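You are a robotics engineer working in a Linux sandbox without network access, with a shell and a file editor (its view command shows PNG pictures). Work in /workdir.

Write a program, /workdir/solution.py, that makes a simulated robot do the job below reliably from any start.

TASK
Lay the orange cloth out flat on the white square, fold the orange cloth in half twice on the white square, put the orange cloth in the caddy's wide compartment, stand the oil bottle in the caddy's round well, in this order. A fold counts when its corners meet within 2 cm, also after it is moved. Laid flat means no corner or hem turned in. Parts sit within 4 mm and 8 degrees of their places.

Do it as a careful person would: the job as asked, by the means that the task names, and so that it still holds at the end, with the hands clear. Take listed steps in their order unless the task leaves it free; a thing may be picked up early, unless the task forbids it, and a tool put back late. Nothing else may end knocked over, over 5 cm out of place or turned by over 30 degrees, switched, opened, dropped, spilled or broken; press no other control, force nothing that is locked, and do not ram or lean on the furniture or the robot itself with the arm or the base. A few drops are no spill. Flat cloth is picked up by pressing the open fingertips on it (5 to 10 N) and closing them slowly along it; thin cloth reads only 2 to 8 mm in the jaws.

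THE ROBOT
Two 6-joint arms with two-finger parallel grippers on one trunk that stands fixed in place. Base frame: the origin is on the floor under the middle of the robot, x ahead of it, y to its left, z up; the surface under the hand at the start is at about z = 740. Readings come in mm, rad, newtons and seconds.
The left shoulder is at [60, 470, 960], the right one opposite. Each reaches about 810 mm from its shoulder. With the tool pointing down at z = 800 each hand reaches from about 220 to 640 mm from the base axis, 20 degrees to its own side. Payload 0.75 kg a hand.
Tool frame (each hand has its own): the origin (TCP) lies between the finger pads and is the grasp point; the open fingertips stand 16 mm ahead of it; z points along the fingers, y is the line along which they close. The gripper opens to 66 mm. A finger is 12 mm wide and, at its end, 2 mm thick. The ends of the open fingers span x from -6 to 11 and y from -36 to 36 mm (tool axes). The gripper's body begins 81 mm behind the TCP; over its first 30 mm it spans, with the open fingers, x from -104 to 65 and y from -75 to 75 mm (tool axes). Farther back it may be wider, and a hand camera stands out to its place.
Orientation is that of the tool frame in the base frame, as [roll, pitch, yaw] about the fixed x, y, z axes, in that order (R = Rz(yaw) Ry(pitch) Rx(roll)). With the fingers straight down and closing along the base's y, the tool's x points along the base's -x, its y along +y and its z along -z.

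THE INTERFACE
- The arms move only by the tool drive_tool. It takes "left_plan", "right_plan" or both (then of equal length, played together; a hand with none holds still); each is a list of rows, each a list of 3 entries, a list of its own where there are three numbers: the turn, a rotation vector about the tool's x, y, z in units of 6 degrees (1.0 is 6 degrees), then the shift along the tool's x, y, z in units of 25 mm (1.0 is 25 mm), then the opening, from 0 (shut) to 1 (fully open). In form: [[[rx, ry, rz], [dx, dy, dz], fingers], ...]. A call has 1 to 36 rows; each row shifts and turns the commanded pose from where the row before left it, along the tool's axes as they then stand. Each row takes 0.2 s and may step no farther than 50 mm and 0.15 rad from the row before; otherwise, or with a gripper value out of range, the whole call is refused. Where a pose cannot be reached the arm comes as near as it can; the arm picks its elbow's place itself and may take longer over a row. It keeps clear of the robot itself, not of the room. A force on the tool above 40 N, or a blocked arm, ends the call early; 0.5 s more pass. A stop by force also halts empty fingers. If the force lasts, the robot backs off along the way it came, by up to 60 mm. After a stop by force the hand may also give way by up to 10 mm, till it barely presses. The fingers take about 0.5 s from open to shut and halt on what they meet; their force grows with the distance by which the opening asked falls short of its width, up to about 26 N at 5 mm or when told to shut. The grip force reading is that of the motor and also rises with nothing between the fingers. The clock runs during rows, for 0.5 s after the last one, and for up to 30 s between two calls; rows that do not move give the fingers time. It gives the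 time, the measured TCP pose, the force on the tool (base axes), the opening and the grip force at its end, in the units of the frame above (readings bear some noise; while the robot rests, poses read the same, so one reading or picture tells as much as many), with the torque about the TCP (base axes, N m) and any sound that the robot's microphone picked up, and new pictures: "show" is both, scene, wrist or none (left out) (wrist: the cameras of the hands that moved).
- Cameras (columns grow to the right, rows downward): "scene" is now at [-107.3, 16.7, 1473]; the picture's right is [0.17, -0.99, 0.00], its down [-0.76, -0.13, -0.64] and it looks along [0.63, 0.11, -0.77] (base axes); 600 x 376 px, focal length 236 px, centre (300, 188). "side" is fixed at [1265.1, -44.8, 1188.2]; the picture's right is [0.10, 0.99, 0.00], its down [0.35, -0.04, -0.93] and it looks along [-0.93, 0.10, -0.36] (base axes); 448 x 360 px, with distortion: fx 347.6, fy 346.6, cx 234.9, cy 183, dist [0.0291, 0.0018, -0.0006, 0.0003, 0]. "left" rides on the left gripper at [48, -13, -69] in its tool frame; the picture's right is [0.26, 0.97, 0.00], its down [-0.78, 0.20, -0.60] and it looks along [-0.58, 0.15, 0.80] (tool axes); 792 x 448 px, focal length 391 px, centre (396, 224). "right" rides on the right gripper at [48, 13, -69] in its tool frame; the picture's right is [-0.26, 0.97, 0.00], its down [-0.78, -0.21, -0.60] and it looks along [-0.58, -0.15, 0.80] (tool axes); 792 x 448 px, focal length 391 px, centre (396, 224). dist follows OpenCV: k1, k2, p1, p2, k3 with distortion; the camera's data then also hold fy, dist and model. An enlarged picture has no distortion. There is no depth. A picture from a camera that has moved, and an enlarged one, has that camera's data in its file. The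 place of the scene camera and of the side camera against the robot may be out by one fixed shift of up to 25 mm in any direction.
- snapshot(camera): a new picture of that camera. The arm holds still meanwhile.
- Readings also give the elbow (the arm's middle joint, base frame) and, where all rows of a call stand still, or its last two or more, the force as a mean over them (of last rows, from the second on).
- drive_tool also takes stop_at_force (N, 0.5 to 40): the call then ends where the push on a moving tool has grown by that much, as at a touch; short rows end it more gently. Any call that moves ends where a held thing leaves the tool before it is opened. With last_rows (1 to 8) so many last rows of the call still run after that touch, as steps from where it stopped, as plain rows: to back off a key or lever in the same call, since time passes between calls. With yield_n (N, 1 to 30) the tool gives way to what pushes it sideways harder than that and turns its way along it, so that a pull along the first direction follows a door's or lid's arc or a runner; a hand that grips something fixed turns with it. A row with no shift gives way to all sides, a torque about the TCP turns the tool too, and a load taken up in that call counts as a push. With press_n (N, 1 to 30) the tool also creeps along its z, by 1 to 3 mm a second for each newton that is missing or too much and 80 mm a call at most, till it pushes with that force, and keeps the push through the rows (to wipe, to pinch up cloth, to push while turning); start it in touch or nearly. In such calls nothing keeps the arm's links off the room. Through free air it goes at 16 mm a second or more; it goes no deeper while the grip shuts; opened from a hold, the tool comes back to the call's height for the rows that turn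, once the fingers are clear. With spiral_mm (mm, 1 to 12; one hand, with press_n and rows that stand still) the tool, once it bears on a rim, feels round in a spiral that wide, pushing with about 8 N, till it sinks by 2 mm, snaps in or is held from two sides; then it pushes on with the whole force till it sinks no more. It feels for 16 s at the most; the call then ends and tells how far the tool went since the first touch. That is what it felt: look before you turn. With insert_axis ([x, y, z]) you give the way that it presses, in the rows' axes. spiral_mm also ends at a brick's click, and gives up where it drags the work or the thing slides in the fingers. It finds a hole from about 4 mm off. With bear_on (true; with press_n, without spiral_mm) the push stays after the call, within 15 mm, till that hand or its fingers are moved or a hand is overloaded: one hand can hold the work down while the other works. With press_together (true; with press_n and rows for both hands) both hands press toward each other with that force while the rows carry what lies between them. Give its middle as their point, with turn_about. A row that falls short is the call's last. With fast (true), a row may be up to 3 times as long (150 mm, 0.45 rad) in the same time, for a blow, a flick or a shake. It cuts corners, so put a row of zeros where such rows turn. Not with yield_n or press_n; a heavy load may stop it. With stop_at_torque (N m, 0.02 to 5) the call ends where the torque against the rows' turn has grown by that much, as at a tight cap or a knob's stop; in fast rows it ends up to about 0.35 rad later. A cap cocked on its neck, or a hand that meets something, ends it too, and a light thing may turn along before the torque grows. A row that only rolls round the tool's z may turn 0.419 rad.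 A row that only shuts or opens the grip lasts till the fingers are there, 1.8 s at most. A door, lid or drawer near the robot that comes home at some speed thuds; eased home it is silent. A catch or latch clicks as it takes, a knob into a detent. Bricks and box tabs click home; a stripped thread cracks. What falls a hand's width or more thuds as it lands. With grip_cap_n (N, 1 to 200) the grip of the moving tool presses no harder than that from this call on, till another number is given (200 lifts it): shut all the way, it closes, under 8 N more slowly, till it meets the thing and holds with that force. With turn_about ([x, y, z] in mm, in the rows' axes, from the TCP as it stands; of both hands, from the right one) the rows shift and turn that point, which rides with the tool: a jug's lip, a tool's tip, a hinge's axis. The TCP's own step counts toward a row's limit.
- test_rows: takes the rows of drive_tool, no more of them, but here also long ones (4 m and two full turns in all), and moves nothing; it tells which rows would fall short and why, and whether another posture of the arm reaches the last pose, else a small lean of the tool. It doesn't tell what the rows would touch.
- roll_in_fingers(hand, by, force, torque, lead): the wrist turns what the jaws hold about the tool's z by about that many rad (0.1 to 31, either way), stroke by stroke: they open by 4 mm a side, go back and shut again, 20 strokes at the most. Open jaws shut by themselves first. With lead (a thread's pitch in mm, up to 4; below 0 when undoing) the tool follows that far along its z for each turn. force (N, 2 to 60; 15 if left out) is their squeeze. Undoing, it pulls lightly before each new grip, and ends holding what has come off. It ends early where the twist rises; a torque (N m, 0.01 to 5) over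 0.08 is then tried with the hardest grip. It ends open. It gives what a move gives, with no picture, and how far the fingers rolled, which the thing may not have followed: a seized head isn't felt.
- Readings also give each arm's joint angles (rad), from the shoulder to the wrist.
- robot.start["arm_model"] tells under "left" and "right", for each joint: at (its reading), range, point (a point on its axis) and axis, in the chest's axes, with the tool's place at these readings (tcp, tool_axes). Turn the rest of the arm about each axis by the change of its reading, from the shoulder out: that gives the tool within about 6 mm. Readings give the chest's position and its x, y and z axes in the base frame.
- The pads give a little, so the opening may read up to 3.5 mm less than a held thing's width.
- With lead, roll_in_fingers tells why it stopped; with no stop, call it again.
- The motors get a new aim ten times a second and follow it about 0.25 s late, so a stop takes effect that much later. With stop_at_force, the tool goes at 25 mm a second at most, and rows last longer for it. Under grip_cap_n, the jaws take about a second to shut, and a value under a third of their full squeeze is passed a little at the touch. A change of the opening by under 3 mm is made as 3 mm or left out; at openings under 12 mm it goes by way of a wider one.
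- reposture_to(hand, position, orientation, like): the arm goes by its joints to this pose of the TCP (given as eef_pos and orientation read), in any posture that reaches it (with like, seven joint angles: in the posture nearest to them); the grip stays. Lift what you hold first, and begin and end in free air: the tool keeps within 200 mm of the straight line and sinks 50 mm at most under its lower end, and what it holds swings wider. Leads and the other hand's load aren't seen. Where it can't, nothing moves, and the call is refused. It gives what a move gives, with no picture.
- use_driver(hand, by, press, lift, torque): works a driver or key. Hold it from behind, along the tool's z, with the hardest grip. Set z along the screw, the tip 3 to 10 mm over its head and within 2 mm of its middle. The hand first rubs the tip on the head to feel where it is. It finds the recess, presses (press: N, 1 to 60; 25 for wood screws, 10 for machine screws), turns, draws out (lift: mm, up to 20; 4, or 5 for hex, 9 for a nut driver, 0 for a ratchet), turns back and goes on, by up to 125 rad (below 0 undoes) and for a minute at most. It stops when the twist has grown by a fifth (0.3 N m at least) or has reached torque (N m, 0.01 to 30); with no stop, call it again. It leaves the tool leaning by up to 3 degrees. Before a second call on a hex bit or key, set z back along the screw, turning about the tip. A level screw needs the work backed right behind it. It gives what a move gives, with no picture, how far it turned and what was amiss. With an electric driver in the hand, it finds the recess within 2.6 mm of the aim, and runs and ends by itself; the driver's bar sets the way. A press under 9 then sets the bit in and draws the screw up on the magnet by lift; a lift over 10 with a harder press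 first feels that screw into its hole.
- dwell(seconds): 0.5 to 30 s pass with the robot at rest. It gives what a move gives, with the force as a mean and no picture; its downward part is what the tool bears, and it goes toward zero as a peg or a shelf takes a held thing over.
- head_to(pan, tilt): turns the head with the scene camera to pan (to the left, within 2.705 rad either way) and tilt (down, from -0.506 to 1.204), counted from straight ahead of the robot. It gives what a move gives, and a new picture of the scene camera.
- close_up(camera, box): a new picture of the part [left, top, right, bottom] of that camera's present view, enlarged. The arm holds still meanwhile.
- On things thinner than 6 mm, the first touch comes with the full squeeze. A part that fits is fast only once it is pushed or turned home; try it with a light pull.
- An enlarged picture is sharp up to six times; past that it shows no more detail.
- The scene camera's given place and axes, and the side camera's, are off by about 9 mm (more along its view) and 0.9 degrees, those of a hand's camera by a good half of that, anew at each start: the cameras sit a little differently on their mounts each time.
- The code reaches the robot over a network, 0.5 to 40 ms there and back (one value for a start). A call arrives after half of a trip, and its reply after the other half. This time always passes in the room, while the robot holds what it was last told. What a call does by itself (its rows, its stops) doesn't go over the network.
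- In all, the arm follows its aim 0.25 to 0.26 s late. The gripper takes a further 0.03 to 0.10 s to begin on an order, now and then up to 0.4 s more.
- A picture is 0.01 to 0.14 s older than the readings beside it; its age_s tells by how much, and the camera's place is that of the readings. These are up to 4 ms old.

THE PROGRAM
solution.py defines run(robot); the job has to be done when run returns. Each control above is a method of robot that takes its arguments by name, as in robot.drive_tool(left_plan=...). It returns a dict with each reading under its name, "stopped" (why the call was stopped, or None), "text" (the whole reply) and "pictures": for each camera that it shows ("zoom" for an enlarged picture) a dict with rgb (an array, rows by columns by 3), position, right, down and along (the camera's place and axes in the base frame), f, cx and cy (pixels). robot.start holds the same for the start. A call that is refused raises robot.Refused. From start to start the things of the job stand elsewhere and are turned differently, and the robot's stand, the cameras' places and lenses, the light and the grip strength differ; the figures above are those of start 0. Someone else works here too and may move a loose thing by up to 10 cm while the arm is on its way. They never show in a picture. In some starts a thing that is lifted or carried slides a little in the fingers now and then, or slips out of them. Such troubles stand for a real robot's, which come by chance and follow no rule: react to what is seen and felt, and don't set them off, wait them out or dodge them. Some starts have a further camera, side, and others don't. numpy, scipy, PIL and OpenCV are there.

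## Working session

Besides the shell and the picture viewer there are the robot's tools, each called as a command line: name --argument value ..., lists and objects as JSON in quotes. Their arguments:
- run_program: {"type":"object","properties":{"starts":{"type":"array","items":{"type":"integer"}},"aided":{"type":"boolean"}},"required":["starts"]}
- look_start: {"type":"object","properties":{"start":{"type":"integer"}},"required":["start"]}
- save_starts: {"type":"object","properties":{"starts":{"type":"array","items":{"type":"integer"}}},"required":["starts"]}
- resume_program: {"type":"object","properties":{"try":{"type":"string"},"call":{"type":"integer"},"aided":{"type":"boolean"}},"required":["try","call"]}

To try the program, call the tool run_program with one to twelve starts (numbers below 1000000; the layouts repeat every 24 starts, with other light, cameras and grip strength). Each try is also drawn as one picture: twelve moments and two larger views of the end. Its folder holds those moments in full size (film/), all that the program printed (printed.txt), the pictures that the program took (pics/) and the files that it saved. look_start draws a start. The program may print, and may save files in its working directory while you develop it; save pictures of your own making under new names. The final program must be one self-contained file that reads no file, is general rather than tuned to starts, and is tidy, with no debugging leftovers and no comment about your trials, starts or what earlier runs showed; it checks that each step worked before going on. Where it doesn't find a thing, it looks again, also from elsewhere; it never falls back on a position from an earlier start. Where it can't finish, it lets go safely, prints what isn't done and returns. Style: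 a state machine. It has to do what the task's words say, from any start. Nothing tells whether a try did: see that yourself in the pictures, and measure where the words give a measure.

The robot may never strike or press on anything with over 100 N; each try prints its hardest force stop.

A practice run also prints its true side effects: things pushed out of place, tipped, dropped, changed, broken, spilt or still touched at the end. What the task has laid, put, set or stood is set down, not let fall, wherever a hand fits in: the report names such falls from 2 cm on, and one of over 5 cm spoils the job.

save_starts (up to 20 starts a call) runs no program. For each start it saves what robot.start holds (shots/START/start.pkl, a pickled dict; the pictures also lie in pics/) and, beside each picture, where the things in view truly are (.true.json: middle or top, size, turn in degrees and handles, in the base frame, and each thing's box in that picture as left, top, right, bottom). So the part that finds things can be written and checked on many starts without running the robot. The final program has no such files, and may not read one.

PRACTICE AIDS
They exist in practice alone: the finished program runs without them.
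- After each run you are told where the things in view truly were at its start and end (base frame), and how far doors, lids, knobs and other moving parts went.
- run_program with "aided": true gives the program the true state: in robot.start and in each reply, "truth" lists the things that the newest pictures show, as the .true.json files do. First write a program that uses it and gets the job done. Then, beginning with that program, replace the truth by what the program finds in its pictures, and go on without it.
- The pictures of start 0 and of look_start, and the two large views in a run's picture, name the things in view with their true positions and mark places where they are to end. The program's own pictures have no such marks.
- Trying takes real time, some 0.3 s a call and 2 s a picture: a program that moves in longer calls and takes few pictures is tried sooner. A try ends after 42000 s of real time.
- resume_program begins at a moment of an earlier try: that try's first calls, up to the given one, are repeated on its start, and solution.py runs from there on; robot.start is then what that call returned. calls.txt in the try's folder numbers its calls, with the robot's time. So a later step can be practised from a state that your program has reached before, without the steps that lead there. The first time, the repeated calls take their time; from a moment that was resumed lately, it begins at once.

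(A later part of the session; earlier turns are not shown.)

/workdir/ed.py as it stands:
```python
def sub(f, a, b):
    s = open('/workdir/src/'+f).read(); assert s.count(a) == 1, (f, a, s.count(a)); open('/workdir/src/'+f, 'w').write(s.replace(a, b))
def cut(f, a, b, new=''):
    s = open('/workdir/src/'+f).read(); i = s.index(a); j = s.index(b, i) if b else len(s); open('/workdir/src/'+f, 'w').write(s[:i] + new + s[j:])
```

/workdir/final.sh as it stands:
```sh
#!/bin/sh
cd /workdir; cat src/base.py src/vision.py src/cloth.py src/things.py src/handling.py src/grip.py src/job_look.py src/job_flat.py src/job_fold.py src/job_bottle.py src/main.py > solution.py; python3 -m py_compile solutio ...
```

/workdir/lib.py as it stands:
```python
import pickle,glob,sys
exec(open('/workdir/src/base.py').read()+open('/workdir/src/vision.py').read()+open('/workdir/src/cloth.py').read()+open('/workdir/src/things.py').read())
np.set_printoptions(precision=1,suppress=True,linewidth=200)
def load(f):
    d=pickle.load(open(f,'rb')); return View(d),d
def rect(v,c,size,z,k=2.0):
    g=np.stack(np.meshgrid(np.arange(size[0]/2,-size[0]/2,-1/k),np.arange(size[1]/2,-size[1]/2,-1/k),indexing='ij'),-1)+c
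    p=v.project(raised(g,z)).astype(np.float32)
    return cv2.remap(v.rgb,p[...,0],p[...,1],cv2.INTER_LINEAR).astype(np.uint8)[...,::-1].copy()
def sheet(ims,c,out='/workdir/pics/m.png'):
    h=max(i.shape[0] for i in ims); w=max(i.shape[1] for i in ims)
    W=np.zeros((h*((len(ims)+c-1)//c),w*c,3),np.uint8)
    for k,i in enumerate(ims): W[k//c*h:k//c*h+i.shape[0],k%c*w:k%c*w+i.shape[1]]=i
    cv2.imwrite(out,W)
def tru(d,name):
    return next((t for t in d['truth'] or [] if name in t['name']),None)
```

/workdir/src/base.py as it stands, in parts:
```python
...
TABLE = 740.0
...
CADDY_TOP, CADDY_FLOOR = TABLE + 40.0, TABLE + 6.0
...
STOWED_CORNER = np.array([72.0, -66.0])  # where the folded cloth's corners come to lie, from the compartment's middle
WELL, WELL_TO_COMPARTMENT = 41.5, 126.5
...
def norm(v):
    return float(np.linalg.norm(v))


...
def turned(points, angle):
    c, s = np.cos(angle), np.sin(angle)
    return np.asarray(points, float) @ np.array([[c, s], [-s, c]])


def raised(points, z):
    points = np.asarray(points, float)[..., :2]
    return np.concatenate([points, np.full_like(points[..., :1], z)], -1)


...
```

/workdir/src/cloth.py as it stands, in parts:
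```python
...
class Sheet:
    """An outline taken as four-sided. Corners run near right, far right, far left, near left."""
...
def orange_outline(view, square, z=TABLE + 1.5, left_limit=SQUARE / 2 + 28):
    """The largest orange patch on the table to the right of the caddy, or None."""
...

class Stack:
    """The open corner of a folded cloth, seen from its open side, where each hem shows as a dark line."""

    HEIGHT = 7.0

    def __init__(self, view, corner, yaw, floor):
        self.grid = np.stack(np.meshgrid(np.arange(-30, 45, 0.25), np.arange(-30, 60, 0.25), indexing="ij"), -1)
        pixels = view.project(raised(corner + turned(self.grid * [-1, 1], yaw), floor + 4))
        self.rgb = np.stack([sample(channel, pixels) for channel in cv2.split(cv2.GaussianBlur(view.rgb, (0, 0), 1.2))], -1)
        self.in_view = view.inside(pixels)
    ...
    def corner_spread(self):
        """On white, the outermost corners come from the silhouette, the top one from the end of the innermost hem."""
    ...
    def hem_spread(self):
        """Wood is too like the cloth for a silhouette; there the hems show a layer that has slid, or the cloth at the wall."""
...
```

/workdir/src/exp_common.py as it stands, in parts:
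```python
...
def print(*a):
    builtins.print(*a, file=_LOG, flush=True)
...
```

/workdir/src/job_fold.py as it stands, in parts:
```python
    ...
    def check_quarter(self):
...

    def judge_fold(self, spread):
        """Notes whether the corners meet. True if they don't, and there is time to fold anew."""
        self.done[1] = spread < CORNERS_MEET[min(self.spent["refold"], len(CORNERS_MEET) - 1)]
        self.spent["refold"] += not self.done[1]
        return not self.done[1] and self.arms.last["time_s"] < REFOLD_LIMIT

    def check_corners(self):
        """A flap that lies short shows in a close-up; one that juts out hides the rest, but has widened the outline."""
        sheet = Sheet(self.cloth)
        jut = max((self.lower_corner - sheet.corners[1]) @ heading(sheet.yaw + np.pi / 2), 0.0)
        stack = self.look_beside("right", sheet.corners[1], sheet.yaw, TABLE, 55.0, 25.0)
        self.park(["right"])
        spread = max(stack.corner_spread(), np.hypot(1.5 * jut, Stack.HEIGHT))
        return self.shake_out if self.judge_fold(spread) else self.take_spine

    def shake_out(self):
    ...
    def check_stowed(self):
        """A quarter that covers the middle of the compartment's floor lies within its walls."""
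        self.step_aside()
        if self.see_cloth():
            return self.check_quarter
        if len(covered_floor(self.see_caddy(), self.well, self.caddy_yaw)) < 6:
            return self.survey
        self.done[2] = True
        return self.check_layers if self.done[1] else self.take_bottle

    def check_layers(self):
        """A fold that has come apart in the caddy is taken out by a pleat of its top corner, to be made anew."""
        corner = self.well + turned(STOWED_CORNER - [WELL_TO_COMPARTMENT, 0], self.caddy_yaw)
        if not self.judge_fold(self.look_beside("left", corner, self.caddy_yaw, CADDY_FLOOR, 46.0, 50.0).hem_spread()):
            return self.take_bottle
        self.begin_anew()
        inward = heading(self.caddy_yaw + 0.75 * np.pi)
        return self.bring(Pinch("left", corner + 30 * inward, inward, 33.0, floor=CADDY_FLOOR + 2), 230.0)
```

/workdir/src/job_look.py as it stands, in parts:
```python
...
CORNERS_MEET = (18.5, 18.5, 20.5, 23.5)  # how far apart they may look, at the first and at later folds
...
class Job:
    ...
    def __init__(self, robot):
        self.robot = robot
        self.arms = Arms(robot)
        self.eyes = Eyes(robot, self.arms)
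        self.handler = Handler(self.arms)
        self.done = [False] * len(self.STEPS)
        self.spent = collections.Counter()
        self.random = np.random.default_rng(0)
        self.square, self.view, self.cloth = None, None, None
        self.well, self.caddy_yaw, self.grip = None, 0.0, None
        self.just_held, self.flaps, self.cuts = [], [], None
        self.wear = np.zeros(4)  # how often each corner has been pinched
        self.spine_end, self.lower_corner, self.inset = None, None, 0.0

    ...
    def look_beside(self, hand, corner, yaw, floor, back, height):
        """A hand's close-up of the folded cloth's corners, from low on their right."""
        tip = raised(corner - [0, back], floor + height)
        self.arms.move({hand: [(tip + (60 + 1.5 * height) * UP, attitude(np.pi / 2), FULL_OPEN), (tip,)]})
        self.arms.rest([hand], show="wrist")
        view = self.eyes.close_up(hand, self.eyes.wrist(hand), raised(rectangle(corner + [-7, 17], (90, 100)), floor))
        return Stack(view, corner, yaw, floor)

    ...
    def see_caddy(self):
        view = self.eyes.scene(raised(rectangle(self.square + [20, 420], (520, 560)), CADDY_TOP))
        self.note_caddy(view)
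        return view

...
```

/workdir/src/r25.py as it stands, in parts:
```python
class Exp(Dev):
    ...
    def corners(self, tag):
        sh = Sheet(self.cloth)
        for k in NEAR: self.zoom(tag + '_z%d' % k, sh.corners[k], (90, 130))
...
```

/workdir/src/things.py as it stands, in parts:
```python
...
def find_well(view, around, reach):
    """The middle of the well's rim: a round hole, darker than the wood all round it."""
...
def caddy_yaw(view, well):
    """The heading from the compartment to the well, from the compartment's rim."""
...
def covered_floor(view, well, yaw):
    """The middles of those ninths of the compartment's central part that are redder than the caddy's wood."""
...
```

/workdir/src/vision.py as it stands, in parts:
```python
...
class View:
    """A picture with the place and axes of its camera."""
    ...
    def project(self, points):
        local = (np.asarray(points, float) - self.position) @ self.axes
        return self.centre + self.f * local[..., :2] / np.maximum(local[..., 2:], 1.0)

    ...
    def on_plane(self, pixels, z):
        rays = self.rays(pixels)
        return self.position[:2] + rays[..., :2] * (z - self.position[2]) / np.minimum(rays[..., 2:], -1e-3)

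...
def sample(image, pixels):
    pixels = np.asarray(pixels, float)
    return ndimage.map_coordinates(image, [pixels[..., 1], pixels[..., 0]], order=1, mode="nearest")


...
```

```bash
cd /workdir; cat > an115.py <<'E'
# top surface of the quarter: sharpness of edges against the true spread
from lib import *
import json,os
def pic(f):
    c=json.load(open(f[:-3]+'json')); c['rgb']=cv2.imread(f)[...,::-1]; return View(c)
def top(view,corner,yaw,floor):
    g=np.stack(np.meshgrid(np.arange(-20,130,1.),np.arange(-20,130,1.),indexing='ij'),-1)
    px=view.project(raised(corner+turned(g*[-1,1],yaw),floor+6))
    return np.stack([sample(ch,px) for ch in cv2.split(view.rgb)],-1)
rows=[]
for D in sorted(glob.glob('runs/0[5-7]*_start*/')):
    last=None
    for f in sorted(glob.glob(D+'v*check_quarter.pkl'),key=lambda f:int(f[len(D)+1:].split('_')[0])):
        v,d=load(f)
        if not d.get('truth'): continue
        o=orange_outline(v,d['square'])
        if o is None: continue
        sh=Sheet(o)
        if sh.sides.min()<130 or sh.sides.max()>185: continue
        C=np.array(d['truth']['own_corners']); s=max(norm(a-b) for a in C for b in C)
        if last is not None and np.abs(C-last).max()<6: continue
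        last=C; rows.append((D[5:8]+'/'+D[14:-1],s,top(v,sh.corners[1],sh.yaw,740).astype(np.uint8)))
for s,n,S,t in ((221,733,(500,110),67),(221,370,(500,110),30),(224,671,(400,10),14)):
    v=pic(f'runs/072_start{s}/pics/{n}_zoom.png'); sh=Sheet(orange_outline(v,np.array(S,float))); rows.append((f'072/{s}',t,top(v,sh.corners[1],sh.yaw,740).astype(np.uint8)))
pickle.dump(rows,open('tops.pkl','wb')); print(len(rows))
E
timeout 560 python3 an115.py; cat > an116.py <<'E'
from lib import *
R=pickle.load(open('tops.pkl','rb')); out=[]
for n,s,im in R:
    light=np.log(im.astype(float).sum(-1)+30)
    g=ndimage.gaussian_gradient_magnitude(light,1.0)[20+26:20+100,20+26:20+100]
    out.append((np.sort(g.ravel())[-40]*100,s,n,im))
out.sort(key=lambda o:-o[0]); print(' '.join('%.1f:%d'%o[:2] for o in out[:60]))
print('big ones',sorted((int(o[1]),round(o[0],1)) for o in out if o[1]>33))
ims=[]
for e,s,n,im in out[:24]:
    i=cv2.resize(np.ascontiguousarray(im[:,::-1,::-1]),None,fx=1.6,fy=1.6); cv2.putText(i,'%s t%d e%.1f'%(n,s,e),(2,14),0,.5,(255,0,0),1); ims.append(i)
sheet(ims,8)
E
python3 an116.py
```

```text
187
51.8:84 41.3:111 21.6:67 8.2:20 7.9:28 7.5:26 7.2:23 6.5:45 6.4:29 6.1:23 5.8:30 5.6:15 5.5:23 4.8:31 4.8:21 4.6:24 4.6:32 4.3:14 4.2:23 4.1:27 4.0:10 3.8:20 3.8:11 3.7:24 3.6:17 3.6:29 3.5:16 3.4:30 3.4:21 3.3:18 3.3:27 3.3:17 3.3:17 3.2:10 3.2:9 3.2:14 3.1:18 3.1:14 3.1:16 3.1:41 3.1:9 3.1:18 3.1:20 3.1:18 3.1:22 3.0:24 3.0:17 3.0:25 3.0:17 3.0:20 3.0:32 3.0:14 3.0:25 3.0:52 2.9:13 2.9:20 2.9:18 2.9:30 2.9:9 2.9:18
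big ones [(33, np.float64(2.1)), (33, np.float64(2.4)), (36, np.float64(2.8)), (39, np.float64(2.4)), (41, np.float64(3.1)), (45, np.float64(6.5)), (52, np.float64(3.0)), (61, np.float64(2.4)), (62, np.float64(2.5)), (67, np.float64(21.6)), (84, np.float64(51.8)), (111, np.float64(41.3))]
```

View /workdir/pics/m.png

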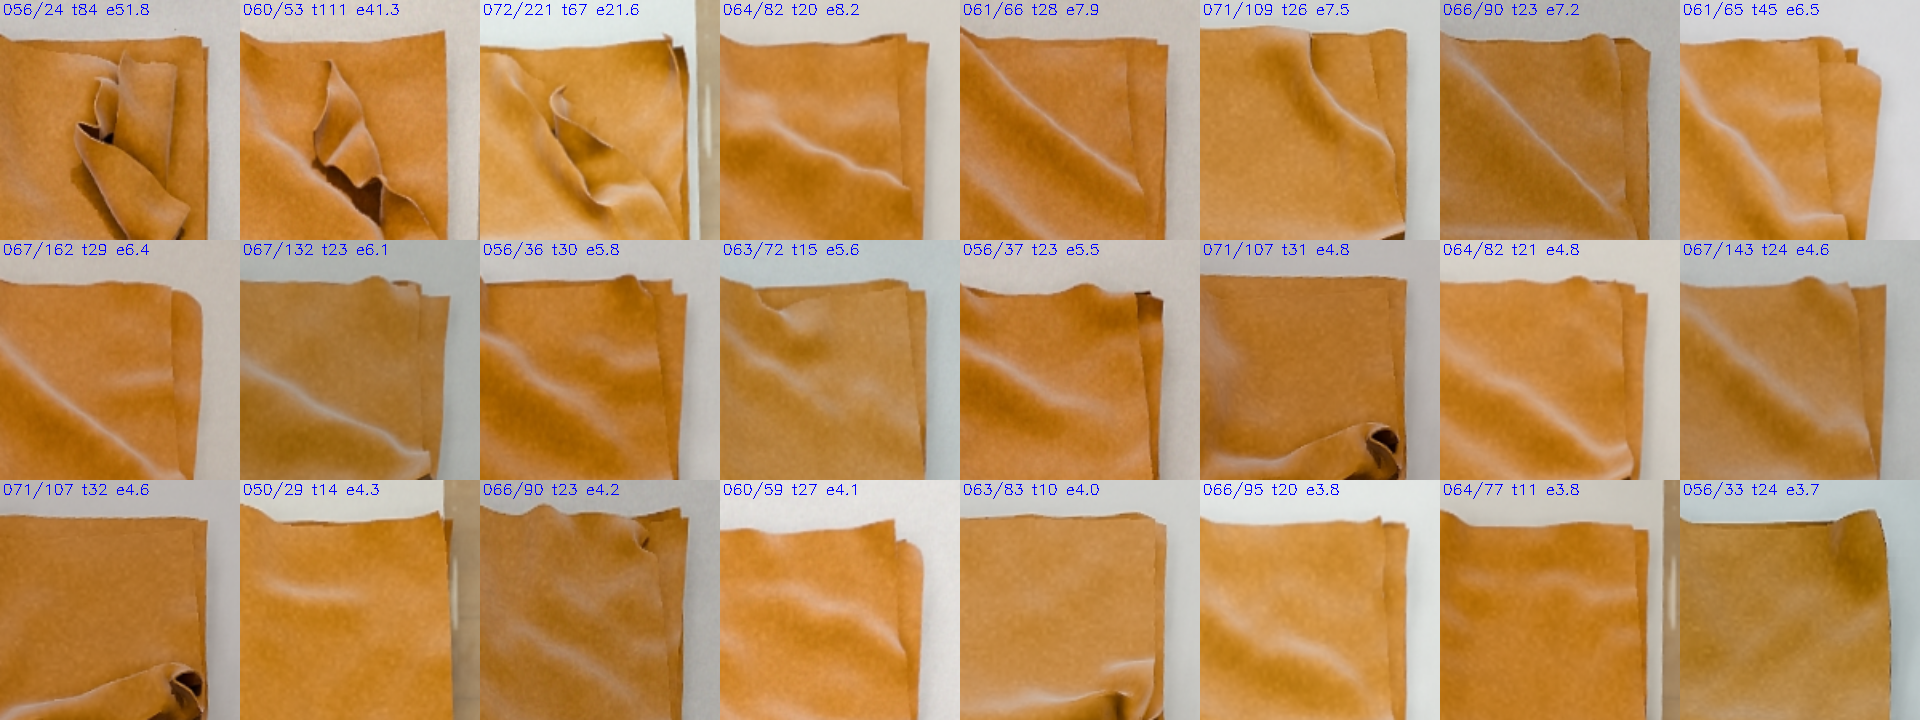

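```bash
cd /workdir; cat > an117.py <<'E'
from lib import *
import json
R=pickle.load(open('tops.pkl','rb'))
for xm in (100,108,114,120):
    out=[]
    for n,s,im in R:
        g=ndimage.gaussian_gradient_magnitude(np.log(im.astype(float).sum(-1)+30),1.0)[20+26:20+xm,20+26:20+100]
        out.append((np.percentile(g,99.3)*100,s))
    out.sort(reverse=True); print(xm,' '.join('%.1f:%d'%o for o in out[:22]))
def pic(f):
    c=json.load(open(f[:-3]+'json')); c['rgb']=cv2.imread(f)[...,::-1]; return View(c)
def top(view,corner,yaw,floor):
    g=np.stack(np.meshgrid(np.arange(-20,130,1.),np.arange(-20,130,1.),indexing='ij'),-1)
    px=view.project(raised(corner+turned(g*[-1,1],yaw),floor+6))
    return np.stack([sample(ch,px) for ch in cv2.split(view.rgb)],-1)
rows=[]
for f in sorted(glob.glob('runs/0[5-7]*_start*/v*caddy_check_stowed.pkl')):
    v,d=load(f)
    if not d.get('truth') or d.get('well') is None: continue
    C=np.array(d['truth']['own_corners']); s=max(norm(a-b) for a in C for b in C)
    if C[:,1].min()<d['square'][1]+220: continue
    y=d.get('caddy_yaw',0.); rows.append((f[5:8]+'/'+f[14:].split('/')[0],s,top(v,d['well']+turned(STOWED_CORNER-[WELL_TO_COMPARTMENT,0],y),y,746)))
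v=pic('runs/072_start221/pics/760_zoom.png'); w=find_well(v,np.array([600,440.]),100); rows.append(('072/221',67,top(v,w+STOWED_CORNER-[WELL_TO_COMPARTMENT,0],0,746)))
out=[]
for n,s,im in rows:
    g=ndimage.gaussian_gradient_magnitude(np.log(im.sum(-1)+30),1.0)[20+30:20+100,20+30:20+100]
    out.append((np.percentile(g,99.3)*100,s,n,im.astype(np.uint8)))
out.sort(key=lambda o:-o[0]); print(len(out),' '.join('%.1f:%d'%o[:2] for o in out[:40])); print([(int(o[1]),round(float(o[0]),1)) for o in out if o[1]>35])
ims=[]
for e,s,n,im in out[:16]:
    i=cv2.resize(np.ascontiguousarray(im[:,::-1,::-1]),None,fx=1.6,fy=1.6); cv2.putText(i,'%s t%d e%.1f'%(n,s,e),(2,14),0,.5,(255,0,0),1); ims.append(i)
sheet(ims,8)
E
python3 an117.py
```

```text
100 52.0:84 41.5:111 21.7:67 8.2:20 8.0:28 7.5:26 7.2:23 6.5:45 6.4:29 6.1:23 5.8:30 5.6:15 5.5:23 4.9:31 4.8:21 4.8:32 4.6:24 4.3:14 4.2:23 4.1:27 4.0:10 3.8:20
108 51.2:84 41.2:111 21.9:67 16.9:32 10.4:27 8.2:20 7.9:28 7.8:31 7.7:23 7.4:26 7.4:32 6.4:29 6.4:45 6.2:23 5.8:30 5.7:21 5.5:15 5.4:23 4.6:24 4.2:14 4.2:10 4.2:23
114 49.7:84 42.2:111 22.2:67 20.7:32 10.0:27 9.3:31 8.9:32 8.1:20 7.8:28 7.6:23 7.4:26 6.5:45 6.4:29 6.3:23 5.9:21 5.8:30 5.4:15 5.4:23 5.4:27 5.2:10 4.6:24 4.2:14
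120 48.8:84 43.0:111 24.8:32 21.9:67 11.2:36 10.7:31 10.2:10 10.1:32 9.5:27 8.0:20 7.8:28 7.6:23 7.4:45 7.3:26 6.4:29 6.3:23 6.2:27 5.9:21 5.7:30 5.4:23 5.3:15 4.5:24
124 20.3:52 20.2:67 13.0:26 12.7:82 11.3:31 6.0:79 5.3:12 4.2:19 3.9:20 3.5:36 3.5:7 3.3:14 3.3:14 3.2:15 3.2:12 3.2:24 3.2:29 3.1:10 3.1:17 3.1:10 3.1:20 2.9:7 2.9:15 2.9:9 2.9:25 2.8:16 2.8:12 2.8:34 2.8:10 2.8:10 2.7:42 2.7:13 2.7:9 2.7:11 2.6:7 2.6:9 2.6:9 2.6:27 2.6:10 2.6:28
[(52, 20.3), (67, 20.2), (82, 12.7), (79, 6.0), (36, 3.5), (42, 2.7), (49, 2.2), (38, 2.2)]
```

View /workdir/pics/m.png

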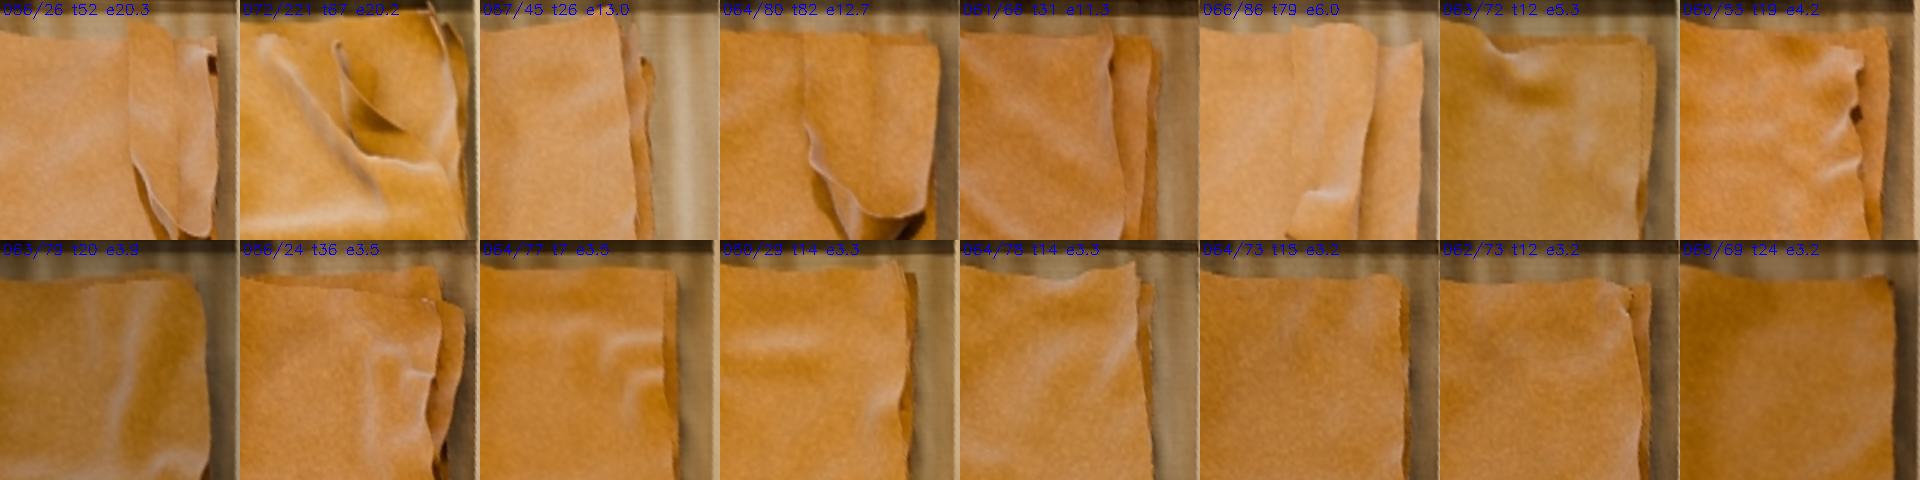

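```bash
cd /workdir; python3 - <<'E'
from ed import *
sub('cloth.py','''class Stack:
''','''def rumpled(view, corner, yaw, floor):
    """Whether a folded cloth shows a sharp edge on top, well inside its open corner: a flap turned back, or a ridge."""
    grid = np.stack(np.meshgrid(np.arange(25.0, 116.0), np.arange(25.0, 104.0), indexing="ij"), -1)
    pixels = view.project(raised(corner + turned(grid * [-1, 1], yaw), floor + 6))
    edges = ndimage.gaussian_gradient_magnitude(np.log(sample(view.rgb.sum(-1), pixels) + 30), 1.0)
    return np.percentile(edges[4:-4, 4:-4], 99.3) > 0.06


class Stack:
''')
sub('job_fold.py','''    def judge_fold(self, spread):
        """Notes whether the corners meet. True if they don't, and there is time to fold anew."""
        self.done[1] = spread < CORNERS_MEET[min(self.spent["refold"], len(CORNERS_MEET) - 1)]
''','''    def judge_fold(self, spread, is_rumpled):
        """Notes whether the corners meet. True if they don't, and there is time to fold anew."""
        self.done[1] = not is_rumpled and spread < CORNERS_MEET[min(self.spent["refold"], len(CORNERS_MEET) - 1)]
''')
sub('job_fold.py','''        return self.shake_out if self.judge_fold(spread) else self.take_spine
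''','''        if self.judge_fold(spread, rumpled(self.view, sheet.corners[1], sheet.yaw, TABLE)):
            return self.shake_out
        return self.take_spine
''')
sub('job_fold.py','''        if len(covered_floor(self.see_caddy(), self.well, self.caddy_yaw)) < 6:
''','''        self.view = self.see_caddy()
        if len(covered_floor(self.view, self.well, self.caddy_yaw)) < 6:
''')
sub('job_fold.py','''        if not self.judge_fold(self.look_beside("left", corner, self.caddy_yaw, CADDY_FLOOR, 46.0, 50.0).hem_spread()):
''','''        stack = self.look_beside("left", corner, self.caddy_yaw, CADDY_FLOOR, 46.0, 50.0)
        if not self.judge_fold(stack.hem_spread(), rumpled(self.view, corner, self.caddy_yaw, CADDY_FLOOR)):
''')
E
cat > an118.py <<'E'
# rumpled() as built, on kept views and on the pictures of an unaided run
from lib import *
import json
sp=lambda C:max(norm(a-b) for a in C for b in C); hit=[]; n=0
for f in sorted(glob.glob('runs/0[5-7]*_start*/v*caddy_check_stowed.pkl')):
    v,d=load(f)
    if not d.get('truth') or d.get('well') is None: continue
    C=np.array(d['truth']['own_corners']); y=d.get('caddy_yaw',0.)
    if C[:,1].min()<d['square'][1]+220: continue
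    n+=1
    if rumpled(v,d['well']+turned(STOWED_CORNER-[WELL_TO_COMPARTMENT,0],y),y,746): hit.append(int(sp(C)))
print('caddy',n,sorted(hit))
hit=[]; R=pickle.load(open('tops.pkl','rb'))
for name,s,im in R:
    e=ndimage.gaussian_gradient_magnitude(np.log(im.astype(float).sum(-1)+30)[45:136,45:124],1.0)
    if np.percentile(e[4:-4,4:-4],99.3)>.06: hit.append(int(s))
print('square',len(R),sorted(hit))
def pic(f):
    c=json.load(open(f[:-3]+'json')); c['rgb']=cv2.imread(f)[...,::-1]; return View(c)
for s,S,q,c in ((216,(450,60),292,310),(217,(500,10),134,153),(218,(550,60),191,209),(219,(500,10),136,155),(220,(450,10),163,181),(221,(500,110),733,760),(222,(500,10),111,130),(223,(450,60),122,141),(224,(400,10),671,687),(225,(550,60),109,128),(226,(600,10),134,153),(227,(500,-90),242,260)):
    S=np.array(S,float); v=pic(f'runs/072_start{s}/pics/{q:03d}_zoom.png'); sh=Sheet(orange_outline(v,S)); a=rumpled(v,sh.corners[1],sh.yaw,740)
    v=pic(f'runs/072_start{s}/pics/{c:03d}_zoom.png'); w=find_well(v,S+[100,330],100); y=caddy_yaw(v,w)
    z=next(k for k in (q+3,q+4) if glob.glob(f'runs/072_start{s}/pics/{k:03d}_zoom.png')); cv=pic(f'runs/072_start{s}/pics/{z:03d}_zoom.png')
    mid=cv.on_plane(cv.size/2,740)-[-7,17]
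    print(s,a,rumpled(v,w+turned(STOWED_CORNER-[WELL_TO_COMPARTMENT,0],y),y,746),'spread on square ~%.0f'%Stack(cv,mid,sh.yaw,740).corner_spread())
E
python3 an118.py; sed -n 1,400p src/base.py
```

```text
caddy 123 [26, 31, 52, 79, 82]
square 187 [20, 23, 23, 26, 27, 28, 29, 31, 32, 32, 45, 67, 84, 111]
"""Lay a cloth flat, fold it twice, put it in a caddy and stand a bottle in the caddy's well.

Lengths are in mm and angles in rad, in the base frame. A pose is (tip, axes): the point between
the fingertips and the tool's axes as columns.
"""
import collections
import copy
import itertools
import re

import cv2
import numpy as np
from scipy import ndimage, optimize
from scipy.spatial.transform import Rotation

HANDS = ("left", "right")
SIDE = {"left": 1.0, "right": -1.0}
OTHER = {"left": "right", "right": "left"}
SHOULDER = {hand: np.array([60.0, 470.0 * SIDE[hand], 960.0]) for hand in HANDS}
UPPER_ARM, FOREARM, WRIST_TO_TIP, TCP_TO_TIP = 305.9, 300.0, 216.0, 16.0
WRIST_REACH, TIP_REACH = 586.0, 772.0
LOWEST_ELBOW = (302.0, 47.0)
FRICTION = np.array([1.5, 3.3, 5.9, 3.2, 2.8, 3.1]) / 1000
LOADED_FRICTION = np.array([0.0, 9.7, 0.0, 0.0, 0.0, 0.0]) / 1000
SAG = np.array([0.0, 20.2, 12.9, 0.0, 0.0, 0.0]) / 1000
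COMPLIANCE = np.array([0.0, 2.2, 3.0, 0.0, 12.0, 0.0]) / 1e6  # rad per N mm
REVERSAL = np.array([1.0, 3.0, 3.0, 3.0, 3.0, 3.0]) / 1000
FULL_OPEN = 66.0
FINGER_CORNERS = np.array([[8.3, -33.8, 0.0], [8.3, 33.8, 0.0]])
STAND_FRONT, STAND_TOP = 208.0, 833.0
UP = np.array([0.0, 0.0, 1.0])

TABLE = 740.0
TABLE_FRONT, TABLE_RIGHT = 300.0, 550.0  # from the middle of the white square
SQUARE = 380.0
CLOTH = 300.0
CADDY_TOP, CADDY_FLOOR = TABLE + 40.0, TABLE + 6.0
COMPARTMENT = np.array([196.0, 190.0])
STOWED_CORNER = np.array([72.0, -66.0])  # where the folded cloth's corners come to lie, from the compartment's middle
WELL, WELL_TO_COMPARTMENT = 41.5, 126.5
BOTTLE, BOTTLE_HEIGHT, CAP, CAP_HEIGHT = 40.0, 114.0, 23.5, 16.0


# ---------------------------------------------------------------- geometry

def norm(v):
    return float(np.linalg.norm(v))


def unit(v):
    return np.asarray(v, float) / (norm(v) + 1e-12)


def heading(angle):
    return np.array([np.cos(angle), np.sin(angle)])


def bearing(v):
    return float(np.arctan2(v[1], v[0]))


def wrapped(angle, period=2 * np.pi):
    return (angle + period / 2) % period - period / 2


def cross2(a, b):
    return a[..., 0] * b[..., 1] - a[..., 1] * b[..., 0]


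def turned(points, angle):
    c, s = np.cos(angle), np.sin(angle)
    return np.asarray(points, float) @ np.array([[c, s], [-s, c]])


def raised(points, z):
    points = np.asarray(points, float)[..., :2]
    return np.concatenate([points, np.full_like(points[..., :1], z)], -1)


def rectangle(middle, size, yaw=0.0):
    return middle[:2] + turned(np.array([[-0.5, -0.5], [0.5, -0.5], [0.5, 0.5], [-0.5, 0.5]]) * size, yaw)


def spin(vector):
    return cv2.Rodrigues(np.asarray(vector, float))[0]


def attitude(yaw=0.0, tilt=0.0):
    """Tool axes with the fingers down, leaning by tilt toward the heading yaw; the jaws close level."""
    return spin(UP * yaw) @ spin([0.0, -tilt, 0.0]) @ np.diag([-1.0, 1.0, -1.0])


# ---------------------------------------------------------------- the arms

def radial(hand, point):
    return bearing(np.asarray(point)[:2] - SHOULDER[hand][:2])


def extension(hand, tip, axes):
    """How far the arm is stretched; low poses count for more, since the elbow stays above the shoulder."""
    wrist = tip - WRIST_TO_TIP * axes[:, 2] - SHOULDER[hand]
    from_elbow = np.hypot(max(norm(wrist[:2]) - LOWEST_ELBOW[0], 0.0), min(wrist[2] - LOWEST_ELBOW[1], 0.0))
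    return max(norm(wrist), WRIST_REACH + from_elbow - (FOREARM - 8.0))


def joint_lines(hand, tip, axes):
    """A point on each joint's axis, and the axis, with the elbow up."""
    shoulder, wrist = SHOULDER[hand], tip - WRIST_TO_TIP * axes[:, 2]
    along, length = unit(wrist - shoulder), norm(wrist - shoulder)
    across = unit(np.cross(UP, along))
    foot = (UPPER_ARM ** 2 - FOREARM ** 2 + length ** 2) / (2 * length)
    elbow = shoulder + foot * along + np.sqrt(max(UPPER_ARM ** 2 - foot ** 2, 0.0)) * np.cross(along, across)
    forearm = unit(wrist - elbow)
    return ([shoulder, shoulder, elbow, wrist, wrist, wrist],
            [UP, across, across, forearm, unit(np.cross(forearm, axes[:, 2])), axes[:, 2]])


def wrist_bend(hand, tip, axes):
    """How far the tool is bent from the forearm's line, below zero if upward; at zero the wrist locks."""
    _, lines = joint_lines(hand, tip, axes)
    normal = np.cross(lines[3], axes[:, 2])
    return float(np.sign(normal @ lines[1]) * np.arctan2(norm(normal), lines[3] @ axes[:, 2]))


def wrist_roll(hand, tip, axes):
    """The angle of the last joint, which can't pass half a turn."""
    bend = joint_lines(hand, tip, axes)[1][4]
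    return float(np.arctan2(np.cross(axes[:, 1], bend) @ axes[:, 2], bend @ axes[:, 1]))


def swing_and_twist(hand, before, after, go_round):
    """The swing of the tool's z and the twist about it from one pose to another.

    Where the wrist's stop is in the way, the twist goes the long way round, or else ends before the stop.
    """
    normal = np.cross(before[1][:, 2], after[1][:, 2])
    swing = unit(normal) * np.arctan2(norm(normal), before[1][:, 2] @ after[1][:, 2])
    swung = spin(swing) @ before[1]
    twist = bearing(swung.T @ after[1][:, 0])
    roll = wrist_roll(hand, *before)
    roll += wrapped(wrist_roll(hand, after[0], swung) - roll) - twist
    return swing, twist + (2 * np.pi * np.round(roll / (2 * np.pi)) if go_round else roll - np.clip(roll, -2.8, 2.8))


def displaced(lines, offsets, tip, axes):
    """The pose after each joint has turned by its offset."""
    for point, axis, angle in list(zip(*lines, offsets))[::-1]:
        turn = spin(axis * angle)
        tip, axes = point + turn @ (tip - point), turn @ axes
    return tip, axes


def within_reach(hand, tip, axes):
    """The axes, leant away from the shoulder or toward it just as far as the arm needs."""
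    across = raised(heading(radial(hand, tip) + np.pi / 2), 0.0)
    for _ in range(180):
        if extension(hand, tip, axes) <= WRIST_REACH:
            break
        axes = spin(-0.01 * across) @ axes
    for _ in range(90):
        back = spin(0.01 * across) @ axes
        if wrist_bend(hand, tip, axes) >= 0.3 or extension(hand, tip, back) > WRIST_REACH:
            break
        axes = back
    return axes


def lean_from(partner, place, yaw):
    """The tilt that keeps a hand's body clear of the other hand."""
    if partner is None:
        return 0.0
    toward = partner[:2] - place[:2]
    return float(heading(yaw) @ unit(toward) * np.interp(norm(toward), [220.0, 310.0], [0.45, 0.0]))


def level_attitude(hand, tip, yaw, partner=None):
    """The most upright (yaw, tilt) with level jaws, as near to yaw as the arm reaches; or None."""
    outward = radial(hand, tip)
    wanted = wrapped(yaw - outward, np.pi)
    for share in np.linspace(1.0, 0.0, 11):
        swing = wanted * share
        for tilt in np.arange(max(0.0, lean_from(partner, tip, outward + swing)), 0.81, 0.02):
            if extension(hand, tip, attitude(outward + swing, tilt)) <= WRIST_REACH - 3:
                if abs(np.sin(swing)) * np.sin(tilt) < 0.3:
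                    return outward + swing, tilt
                break
    return None


def joint_turns(lines, before, after):
    """How far each joint turns on a short way between two poses."""
    effect = np.array([np.append(np.cross(axis, after[0] - point), 200 * axis) for point, axis in zip(*lines)]).T
    change = np.append(after[0] - before[0], 200 * Rotation.from_matrix(after[1] @ before[1].T).as_rotvec())
    return np.linalg.solve(effect.T @ effect + 25 * np.eye(6), effect.T @ change)


def levers(lines, place):
    """For each joint, the lever of a downward force at this place."""
    return np.array([axis @ np.cross(place - point, -UP) for point, axis in zip(*lines)])


def joint_lag(lines, tip, axes, trend, push):
    """How far each joint rests from its command: by weight, by friction against its trend (-1 to 1) and by a push down."""
    load = levers(lines, tip - 120 * axes[:, 2]) / 500
    return SAG * load - trend * (FRICTION + LOADED_FRICTION * load) - push * COMPLIANCE * levers(lines, tip)


class Arms:
    """Drives both hands to true poses, allowing for the joints' offsets, sag and friction."""

    def __init__(self, robot):
        self.robot = robot
        self.last = robot.start
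        self.offsets = {hand: np.zeros(6) for hand in HANDS}
        self.trend = {hand: np.zeros(6) for hand in HANDS}
        self.opening = {hand: self.width(hand) if self.width(hand) > 12 else 0.0 for hand in HANDS}
        self.sent, self.aims, self.unsure = {}, {}, set()
        for hand in HANDS:
            self.take_over(hand)

    def take_over(self, hand):
        """Rows are relative to the robot's own command; this makes that command known, as after a stop."""
        tip, axes = self.pose(hand)
        self.trend[hand] = np.zeros(6)
        for retreat in (0.0, 20.0):
            self.aims[hand] = tip + retreat * unit(SHOULDER[hand] - tip), axes
            self.sent[hand] = sent_tip, sent_axes = self.command(hand, self.aims[hand], self.trend[hand], 0.0)
            try:
                self.last = self.robot.reposture_to(
                    hand=hand, position=(sent_tip - TCP_TO_TIP * sent_axes[:, 2]).tolist(),
                    orientation=Rotation.from_matrix(sent_axes).as_euler("xyz").tolist(), like=self.last[hand + "_joint angles"])
                self.unsure.discard(hand)
                return
            except self.robot.Refused:
                continue
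        self.sent[hand], self.aims[hand] = self.reading(hand), self.pose(hand)
        self.unsure.add(hand)

    def command(self, hand, pose, trend, push):
        """What the robot has to be told for the tool to come to rest in this true pose."""
        lines = joint_lines(hand, *pose)
        return displaced(lines, -self.offsets[hand] - joint_lag(lines, *pose, trend, push), *pose)

    def reading(self, hand):
        axes = Rotation.from_euler("xyz", self.last[hand + "_orientation"]).as_matrix()
        return np.array(self.last[hand + "_eef_pos"]) + TCP_TO_TIP * axes[:, 2], axes

    def pose(self, hand):
        reading = self.reading(hand)
        return displaced(joint_lines(hand, *reading), self.offsets[hand], *reading)

    def aim(self, hand):
        return self.aims[hand]

    def miss(self, hand):
        return self.pose(hand)[0] - self.aims[hand][0]

    def width(self, hand):
        return self.last[hand + "_grip_width"]

    def rows(self, hand, track):
        """The rows for a track, the command and trend that they end with, and whether they fell behind."""
        rows, behind = [], False
        (tip, axes), before, trend = self.sent[hand], self.aims[hand], self.trend[hand]
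        for *wanted, opening, push in track:
            lines = joint_lines(hand, *wanted)
            trend = np.clip(trend + joint_turns(lines, before, wanted) / REVERSAL, -1, 1)
            if push:
                trend[1:3] = np.sign(levers(lines, wanted[0])[1:3])
            new_tip, new_axes = self.command(hand, wanted, trend, push)
            shift = axes.T @ (new_tip - TCP_TO_TIP * new_axes[:, 2] - tip + TCP_TO_TIP * axes[:, 2])
            turn = Rotation.from_matrix(axes.T @ new_axes).as_rotvec()
            behind = norm(shift) > 50.0 or norm(turn) > 0.152
            shift = shift * min(1.0, 49.5 / (norm(shift) + 1e-9)) * (norm(shift) > 0.02)
            turn = turn * min(1.0, 0.148 / (norm(turn) + 1e-9)) * (norm(turn) > 1e-4)
            rows.append([(np.degrees(turn) / 6).tolist(), (shift / 25).tolist(),
                         float(np.clip(opening / FULL_OPEN, 0, 1))])
            new_axes = axes @ spin(turn)
            tip, axes = tip + axes @ shift + TCP_TO_TIP * (new_axes[:, 2] - axes[:, 2]), new_axes
            before = wanted
        return rows, (tip, axes), trend, behind

    def play(self, tracks, through_slips=True, **options):
        """Plays a (tip, axes, opening, downward push) for each row and hand. False if something cut it short.

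        Thin cloth that settles in the jaws reads like a slip, so the caller checks whether it is really gone.
        """
        count = len(next(iter(tracks.values())))
        first, spare = 0, 3
        while first < count:
            plans = {hand: self.rows(hand, track[first:first + 36]) for hand, track in tracks.items()}
            if spare and count - first < 36 and any(plan[3] for plan in plans.values()):
                tracks = {hand: track + track[-1:] for hand, track in tracks.items()}
                count, spare = count + 1, spare - 1
                continue
            self.last = self.robot.drive_tool(**{hand + "_plan": plans[hand][0] for hand in plans}, **options)
            stopped = self.last["stopped"] or ""
            cut = bool(stopped) or "out of reach" in self.last["text"]
            for hand, (rows, end, trend, _) in plans.items():
                self.sent[hand], self.trend[hand], self.opening[hand] = end, trend, rows[-1][2] * FULL_OPEN
                self.aims[hand] = tracks[hand][first + len(rows) - 1][:2]
            for hand in HANDS if cut else ():
                self.take_over(hand)
            slip = re.search(r"row (\d+).*left the tool", stopped)
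            if cut and not (slip and through_slips):
                return False
            first += int(slip.group(1)) if slip else 36
        return True

    def move(self, paths, speed=220.0, push=0.0, go_round=True, **options):
        """Moves hands together through equally many waypoints (tip, axes, opening); None keeps a value."""
        now = {hand: (*self.aim(hand), self.opening[hand]) for hand in paths}
        tracks = {hand: [] for hand in paths}
        for points in zip(*paths.values()):
            goals, turns, count = {}, {}, 1.0
            for hand, point in zip(paths, points):
                tip, axes, opening = (old if new is None else new
                                      for old, new in zip(now[hand], (*point, None, None)))
                tip = tip - unit(tip - SHOULDER[hand]) * max(0.0, norm(tip - SHOULDER[hand]) - TIP_REACH)
                turns[hand] = swing, twist = swing_and_twist(hand, now[hand][:2], (tip, within_reach(hand, tip, axes)), go_round)
                goals[hand] = tip, spin(swing) @ now[hand][1] @ spin(twist * UP), opening
                count = max(count, norm(tip - now[hand][0]) / (0.2 * speed), norm(np.append(*turns[hand])) / 0.135)
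            for share in np.linspace(0, 1, int(np.ceil(count - 1e-6)) + 1)[1:]:
                for hand in paths:
                    tip = now[hand][0] + share * (goals[hand][0] - now[hand][0])
                    swing, twist = turns[hand]
                    axes = within_reach(hand, tip, spin(share * swing) @ now[hand][1] @ spin(share * twist * UP))
                    opening = goals[hand][2]
                    if opening > 12:
                        opening = max(12.0, now[hand][2] + share * (opening - now[hand][2]))
                    tracks[hand].append((tip, axes, opening, push))
            now = goals
        return self.play(tracks, **options)

    def rest(self, hands, rows=1, **options):
        return self.play({hand: [(*self.aim(hand), self.opening[hand], 0.0)] * rows for hand in hands}, **options)Traceback (most recent call last):
  File "/workdir/an118.py", line 22, in <module>
    v=pic(f'runs/072_start{s}/pics/{c:03d}_zoom.png'); w=find_well(v,S+[100,330],100); y=caddy_yaw(v,w)
  File "/workdir/an118.py", line 19, in pic
    c=json.load(open(f[:-3]+'json')); c['rgb']=cv2.imread(f)[...,::-1]; return View(c)
                ~~~~^^^^^^^^^^^^^^^
FileNotFoundError: [Errno 2] No such file or directory: 'runs/072_start216/pics/310_zoom.json'
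```

```bash
cd /workdir; sed -n 90,400p src/things.py; cat src/grip.py src/job_bottle.py src/main.py
```

```text
        return np.vstack([arc(BOTTLE / 2 + d, foot + height, away, np.pi, 2) for height in (4, 10, 16, 22, 28, 80)])

    def score(places, gap):
        fit = edge_contrast(view, grey, cap_edge(away, foot), places, gap).mean(1)
        if with_body:
            fit = np.sqrt(np.maximum(fit, 0) * np.maximum(edge_contrast(view, brown, body, places, gap).mean(1), 0))
        return fit

    place, peak = best_place(score, around, reach)
    return place if peak > 0.45 else None


class BottleGrip:
    """How the bottle sits in the left hand, and how that hand's camera corrects the well's place.

    Offset is the bottle's foot in the tool frame, and tilt the tool's tilt at which the bottle is upright.
    The camera's first picture of the held bottle shows later how it has moved between the pads.
    """

    def __init__(self, foot, tilt, well_error, view, pose):
        self.first = pose[1].T @ (foot - pose[0]) * [1, 0, 1], tilt
        self.offset, self.tilt = self.first
        self.well_error = well_error
        self.label = {blur: self.labels(view, pose, [(0.0, 0.0, 0.0)], blur)[0] for blur in (2.0, 1.0)}

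    def foot(self, tip, axes):
        return tip + axes @ self.offset

    def pose(self, foot, lean):
        axes = attitude(radial("left", foot), self.tilt + lean)
        return foot - axes @ self.offset, axes

    def moved(self, slide, shift, swing):
        """The offset and tilt after the bottle has slid down, shifted across and swung between the pads."""
        offset, tilt = self.first
        pad = np.array([0.0, 0.0, -0.5 * TCP_TO_TIP])
        return pad + spin([0.0, swing, 0.0]) @ (offset - pad + [shift, 0.0, -slide] @ attitude(0.0, tilt)), tilt + swing

    def labels(self, view, pose, motions, blur):
        """For each motion, the normalised picture of the bottle's label and shoulder, unrolled."""
        heights = np.arange(34.0, 104.0, blur)
        radii = np.interp(heights, [84.0, 98.0], [BOTTLE / 2, CAP / 2])
        skin = np.array([arc(radius, z, np.pi, 1.7, 20) for radius, z in zip(radii, heights)])
        points = np.array([offset + skin @ attitude(0.0, tilt) for offset, tilt in itertools.starmap(self.moved, motions)])
        light = cv2.GaussianBlur(np.sqrt(view.rgb.mean(-1)), (0, 0), 2.0 * blur)
        labels = sample(light, view.project(pose[0] + points @ pose[1].T))
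        labels = (labels - ndimage.uniform_filter1d(labels, int(12 / blur) | 1, axis=1)).reshape(len(motions), -1)
        return labels / (np.linalg.norm(labels, axis=1, keepdims=True) + 1e-9)

    def follow(self, view, pose):
        """Takes over the way in which the bottle now sits. False if it isn't recognised."""
        def misfit(motions, blur):
            shift_beyond_slide = np.maximum(np.abs(motions[:, 1]) - 0.6 * np.abs(motions[:, 0]), 0.0)
            return (shift_beyond_slide / 16) ** 2 - self.labels(view, pose, motions, blur) @ self.label[blur]

        scale = np.array([1.0, 1.0, 0.03])
        grid = np.array(list(itertools.product(np.arange(-6.0, 28.0, 2.0), np.arange(-9.0, 10.0, 3.0), np.arange(-0.4, 0.41, 0.08))))
        best = grid[np.argmin(misfit(grid, 2.0))] / scale
        fit = optimize.minimize(lambda motion: misfit(motion[None] * scale, 1.0)[0], best, method="Nelder-Mead",
                                options={"initial_simplex": best + np.eye(4, 3), "xatol": 0.1, "fatol": 0.002})
        if fit.fun < -0.5:
            self.offset, self.tilt = self.moved(*fit.x * scale)
        return fit.fun < -0.5

    # ------------------------------------------------------------ states that stand the bottle in the well

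    def see_bottle(self):
        """The bottle's foot, wherever it stands upright; or None."""
        for view in self.caddy_views():
            for floor, around, reach in ((TABLE, self.square + [40, 480], 220), (CADDY_TOP, self.well, 110)):
                place = find_bottle(view, around, reach, floor)
                if place is not None:
                    return raised(place, floor)
        return None

    def take_bottle(self):
        foot = self.see_bottle() if self.spend("bottle", 8) else None
        if foot is None:
            return None
        yaw = radial("left", self.well)
        stance = level_attitude("left", raised(self.well + 12 * heading(yaw), 870), yaw)
        tilt = max(0.18, stance[1] if stance else 0.6)
        well = find_well(self.look_down("left", self.well, 38, CADDY_TOP + 78, tilt), self.well, 25)
        if well is None:
            return self.take_bottle
        view = self.look_down("left", foot[:2], 12, foot[2] + BOTTLE_HEIGHT + 34, tilt)
        place = find_bottle(view, foot[:2], 40, foot[2], False)
        if place is None:
            return self.take_bottle
        outward = raised(heading(radial("left", place)), 0.0)
        grip = raised(place, foot[2] + 60) + 2 * outward
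        self.arms.move({"left": [(grip + 45 * UP - 8 * outward,), (grip,), (None, None, 46.0), (None, None, 0.0), (None,)]},
                       speed=120)
        self.arms.rest(["left"], show="wrist")
        self.grip = BottleGrip(raised(place, foot[2]), tilt, well - self.well, self.eyes.wrist("left"), self.arms.pose("left"))
        self.spent["insertion"] = 0
        return self.carry_bottle if self.holds_bottle() else self.leave_bottle

    def holds_bottle(self):
        return abs(self.arms.width("left") - BOTTLE + 2) < 4

    def move_bottle(self, feet, speed):
        """Takes the held bottle's foot through (place, lean) pairs. True if it is still in the jaws."""
        path = [self.grip.pose(foot, lean) for foot, lean in feet]
        return self.arms.move({"left": path}, speed=speed, through_slips=False) and self.holds_bottle()

    def watch_grip(self):
        """Allows for a bottle that has moved in the jaws. False if it isn't recognised there."""
        self.arms.rest(["left"], show="wrist")
        return self.grip.follow(self.eyes.wrist("left"), self.arms.pose("left"))

    def beside_caddy(self, foot):
        """The place on the table from which the way to the well is shortest."""
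        local = turned(foot[:2] - self.well, -self.caddy_yaw)
        return self.well + turned([-10.0, (1 if local[1] > -60 else -1) * (COMPARTMENT[1] / 2 + 55)], self.caddy_yaw)

    def carry_bottle(self):
        """Low round the caddy to the side of the well, then up and over it."""
        foot = self.grip.foot(*self.arms.pose("left"))
        low, side = max(foot[2], TABLE) + 14, self.beside_caddy(foot)
        if abs(turned(foot[:2] - self.well, -self.caddy_yaw)[1]) < COMPARTMENT[1] / 2 + 25:
            side = foot[:2]
        if not (self.move_bottle([(raised(foot, low), 0.0), (raised(side, low), 0.0)], 55) and self.watch_grip()):
            return self.leave_bottle
        before = self.well
        self.see_caddy()
        if norm(self.well - before) < 2.5:
            self.well = before
        over = raised(self.well + self.grip.well_error, CADDY_TOP + 18)
        for place in (raised(side, over[2]), over):
            if not self.move_bottle([(place, 0.0)], 55):
                return self.leave_bottle
            self.watch_grip()
        return self.insert_bottle

    def insert_bottle(self):
        """The leaning bottle dips its edge into the well, which centres it; then it is righted and lowered."""
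        rim = raised(self.well + self.grip.well_error, CADDY_TOP)
        outward = raised(heading(radial("left", rim)), 0.0)

        def dipped(lean, depth, beyond):
            return rim + beyond * outward + (BOTTLE / 2 * np.sin(lean) - depth) * UP, lean

        if not self.move_bottle([dipped(0.3, -6.0, 3.0)], 60):
            return self.leave_bottle
        rim = rim - np.clip(self.arms.miss("left"), -3, 3)
        self.move_bottle([dipped(0.3, 5.0, 2.0), dipped(0.3, 7.0, -1.0)], 20)
        self.move_bottle([dipped(lean, depth, -2.0) for lean, depth in ((0.24, 7.5), (0.18, 8.0), (0.12, 9.0), (0.06, 10.0))]
                         + [dipped(0.0, 11.0, 0.0), dipped(0.0, 18.0, 0.0)], 20)
        if self.arms.miss("left")[2] < 6:
            self.move_bottle([dipped(0.0, CADDY_TOP - CADDY_FLOOR + 1.0, 0.0)], 35)
        if not self.holds_bottle() or self.grip.foot(*self.arms.pose("left"))[2] < CADDY_TOP - 12:
            return self.leave_bottle
        self.move_bottle([dipped(0.0, -18.0, 0.0)], 60)
        self.watch_grip()
        if self.spend("insertion", 2):
            self.grip.well_error = self.grip.well_error + turned([2.5, 0.0], 2.4 * self.spent["insertion"])
            return self.insert_bottle
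        side = self.beside_caddy(rim)
        self.move_bottle([dipped(0.0, -25.0, 0.0), (raised(side, CADDY_TOP + 25), 0.0)], 55)
        return self.leave_bottle

    def leave_bottle(self):
        """Sets down what is still held where it is, opens the hand and lifts it clear."""
        arms = self.arms
        if arms.width("left") > 15 and self.grip.foot(*arms.pose("left"))[2] > CADDY_FLOOR + 4:
            self.watch_grip()
            foot = self.grip.foot(*arms.pose("left"))
            if foot[2] > CADDY_TOP - 12 or norm(foot[:2] - self.well) > WELL:
                self.move_bottle([(foot, 0.0)], 40)
            arms.move({"left": [self.grip.pose(raised(foot, TABLE - 3), 0.0)]}, speed=25, stop_at_force=12)
        tip, axes = arms.pose("left")
        arms.move({"left": [(tip, axes), (None, None, 48.0), (None, None, FULL_OPEN), (None,)]})
        self.grip = None
        arms.move({"left": [(tip - 45 * axes[:, 2],), (raised(tip - 45 * axes[:, 2], tip[2] + 110),)]}, speed=120)
        return self.check_bottle

    def check_bottle(self):
        """The cap has to stand over the well, at the height of a bottle on the well's floor."""
        self.step_aside()
        view = self.eyes.scene(raised(rectangle(self.well + [50, 0], (330, 300)), CADDY_TOP))
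        self.done[3] = find_bottle(view, self.well, 12, CADDY_FLOOR, False) is not None
        return None if self.done[3] else self.take_bottle


def run(robot):
    Job(robot).run()
```

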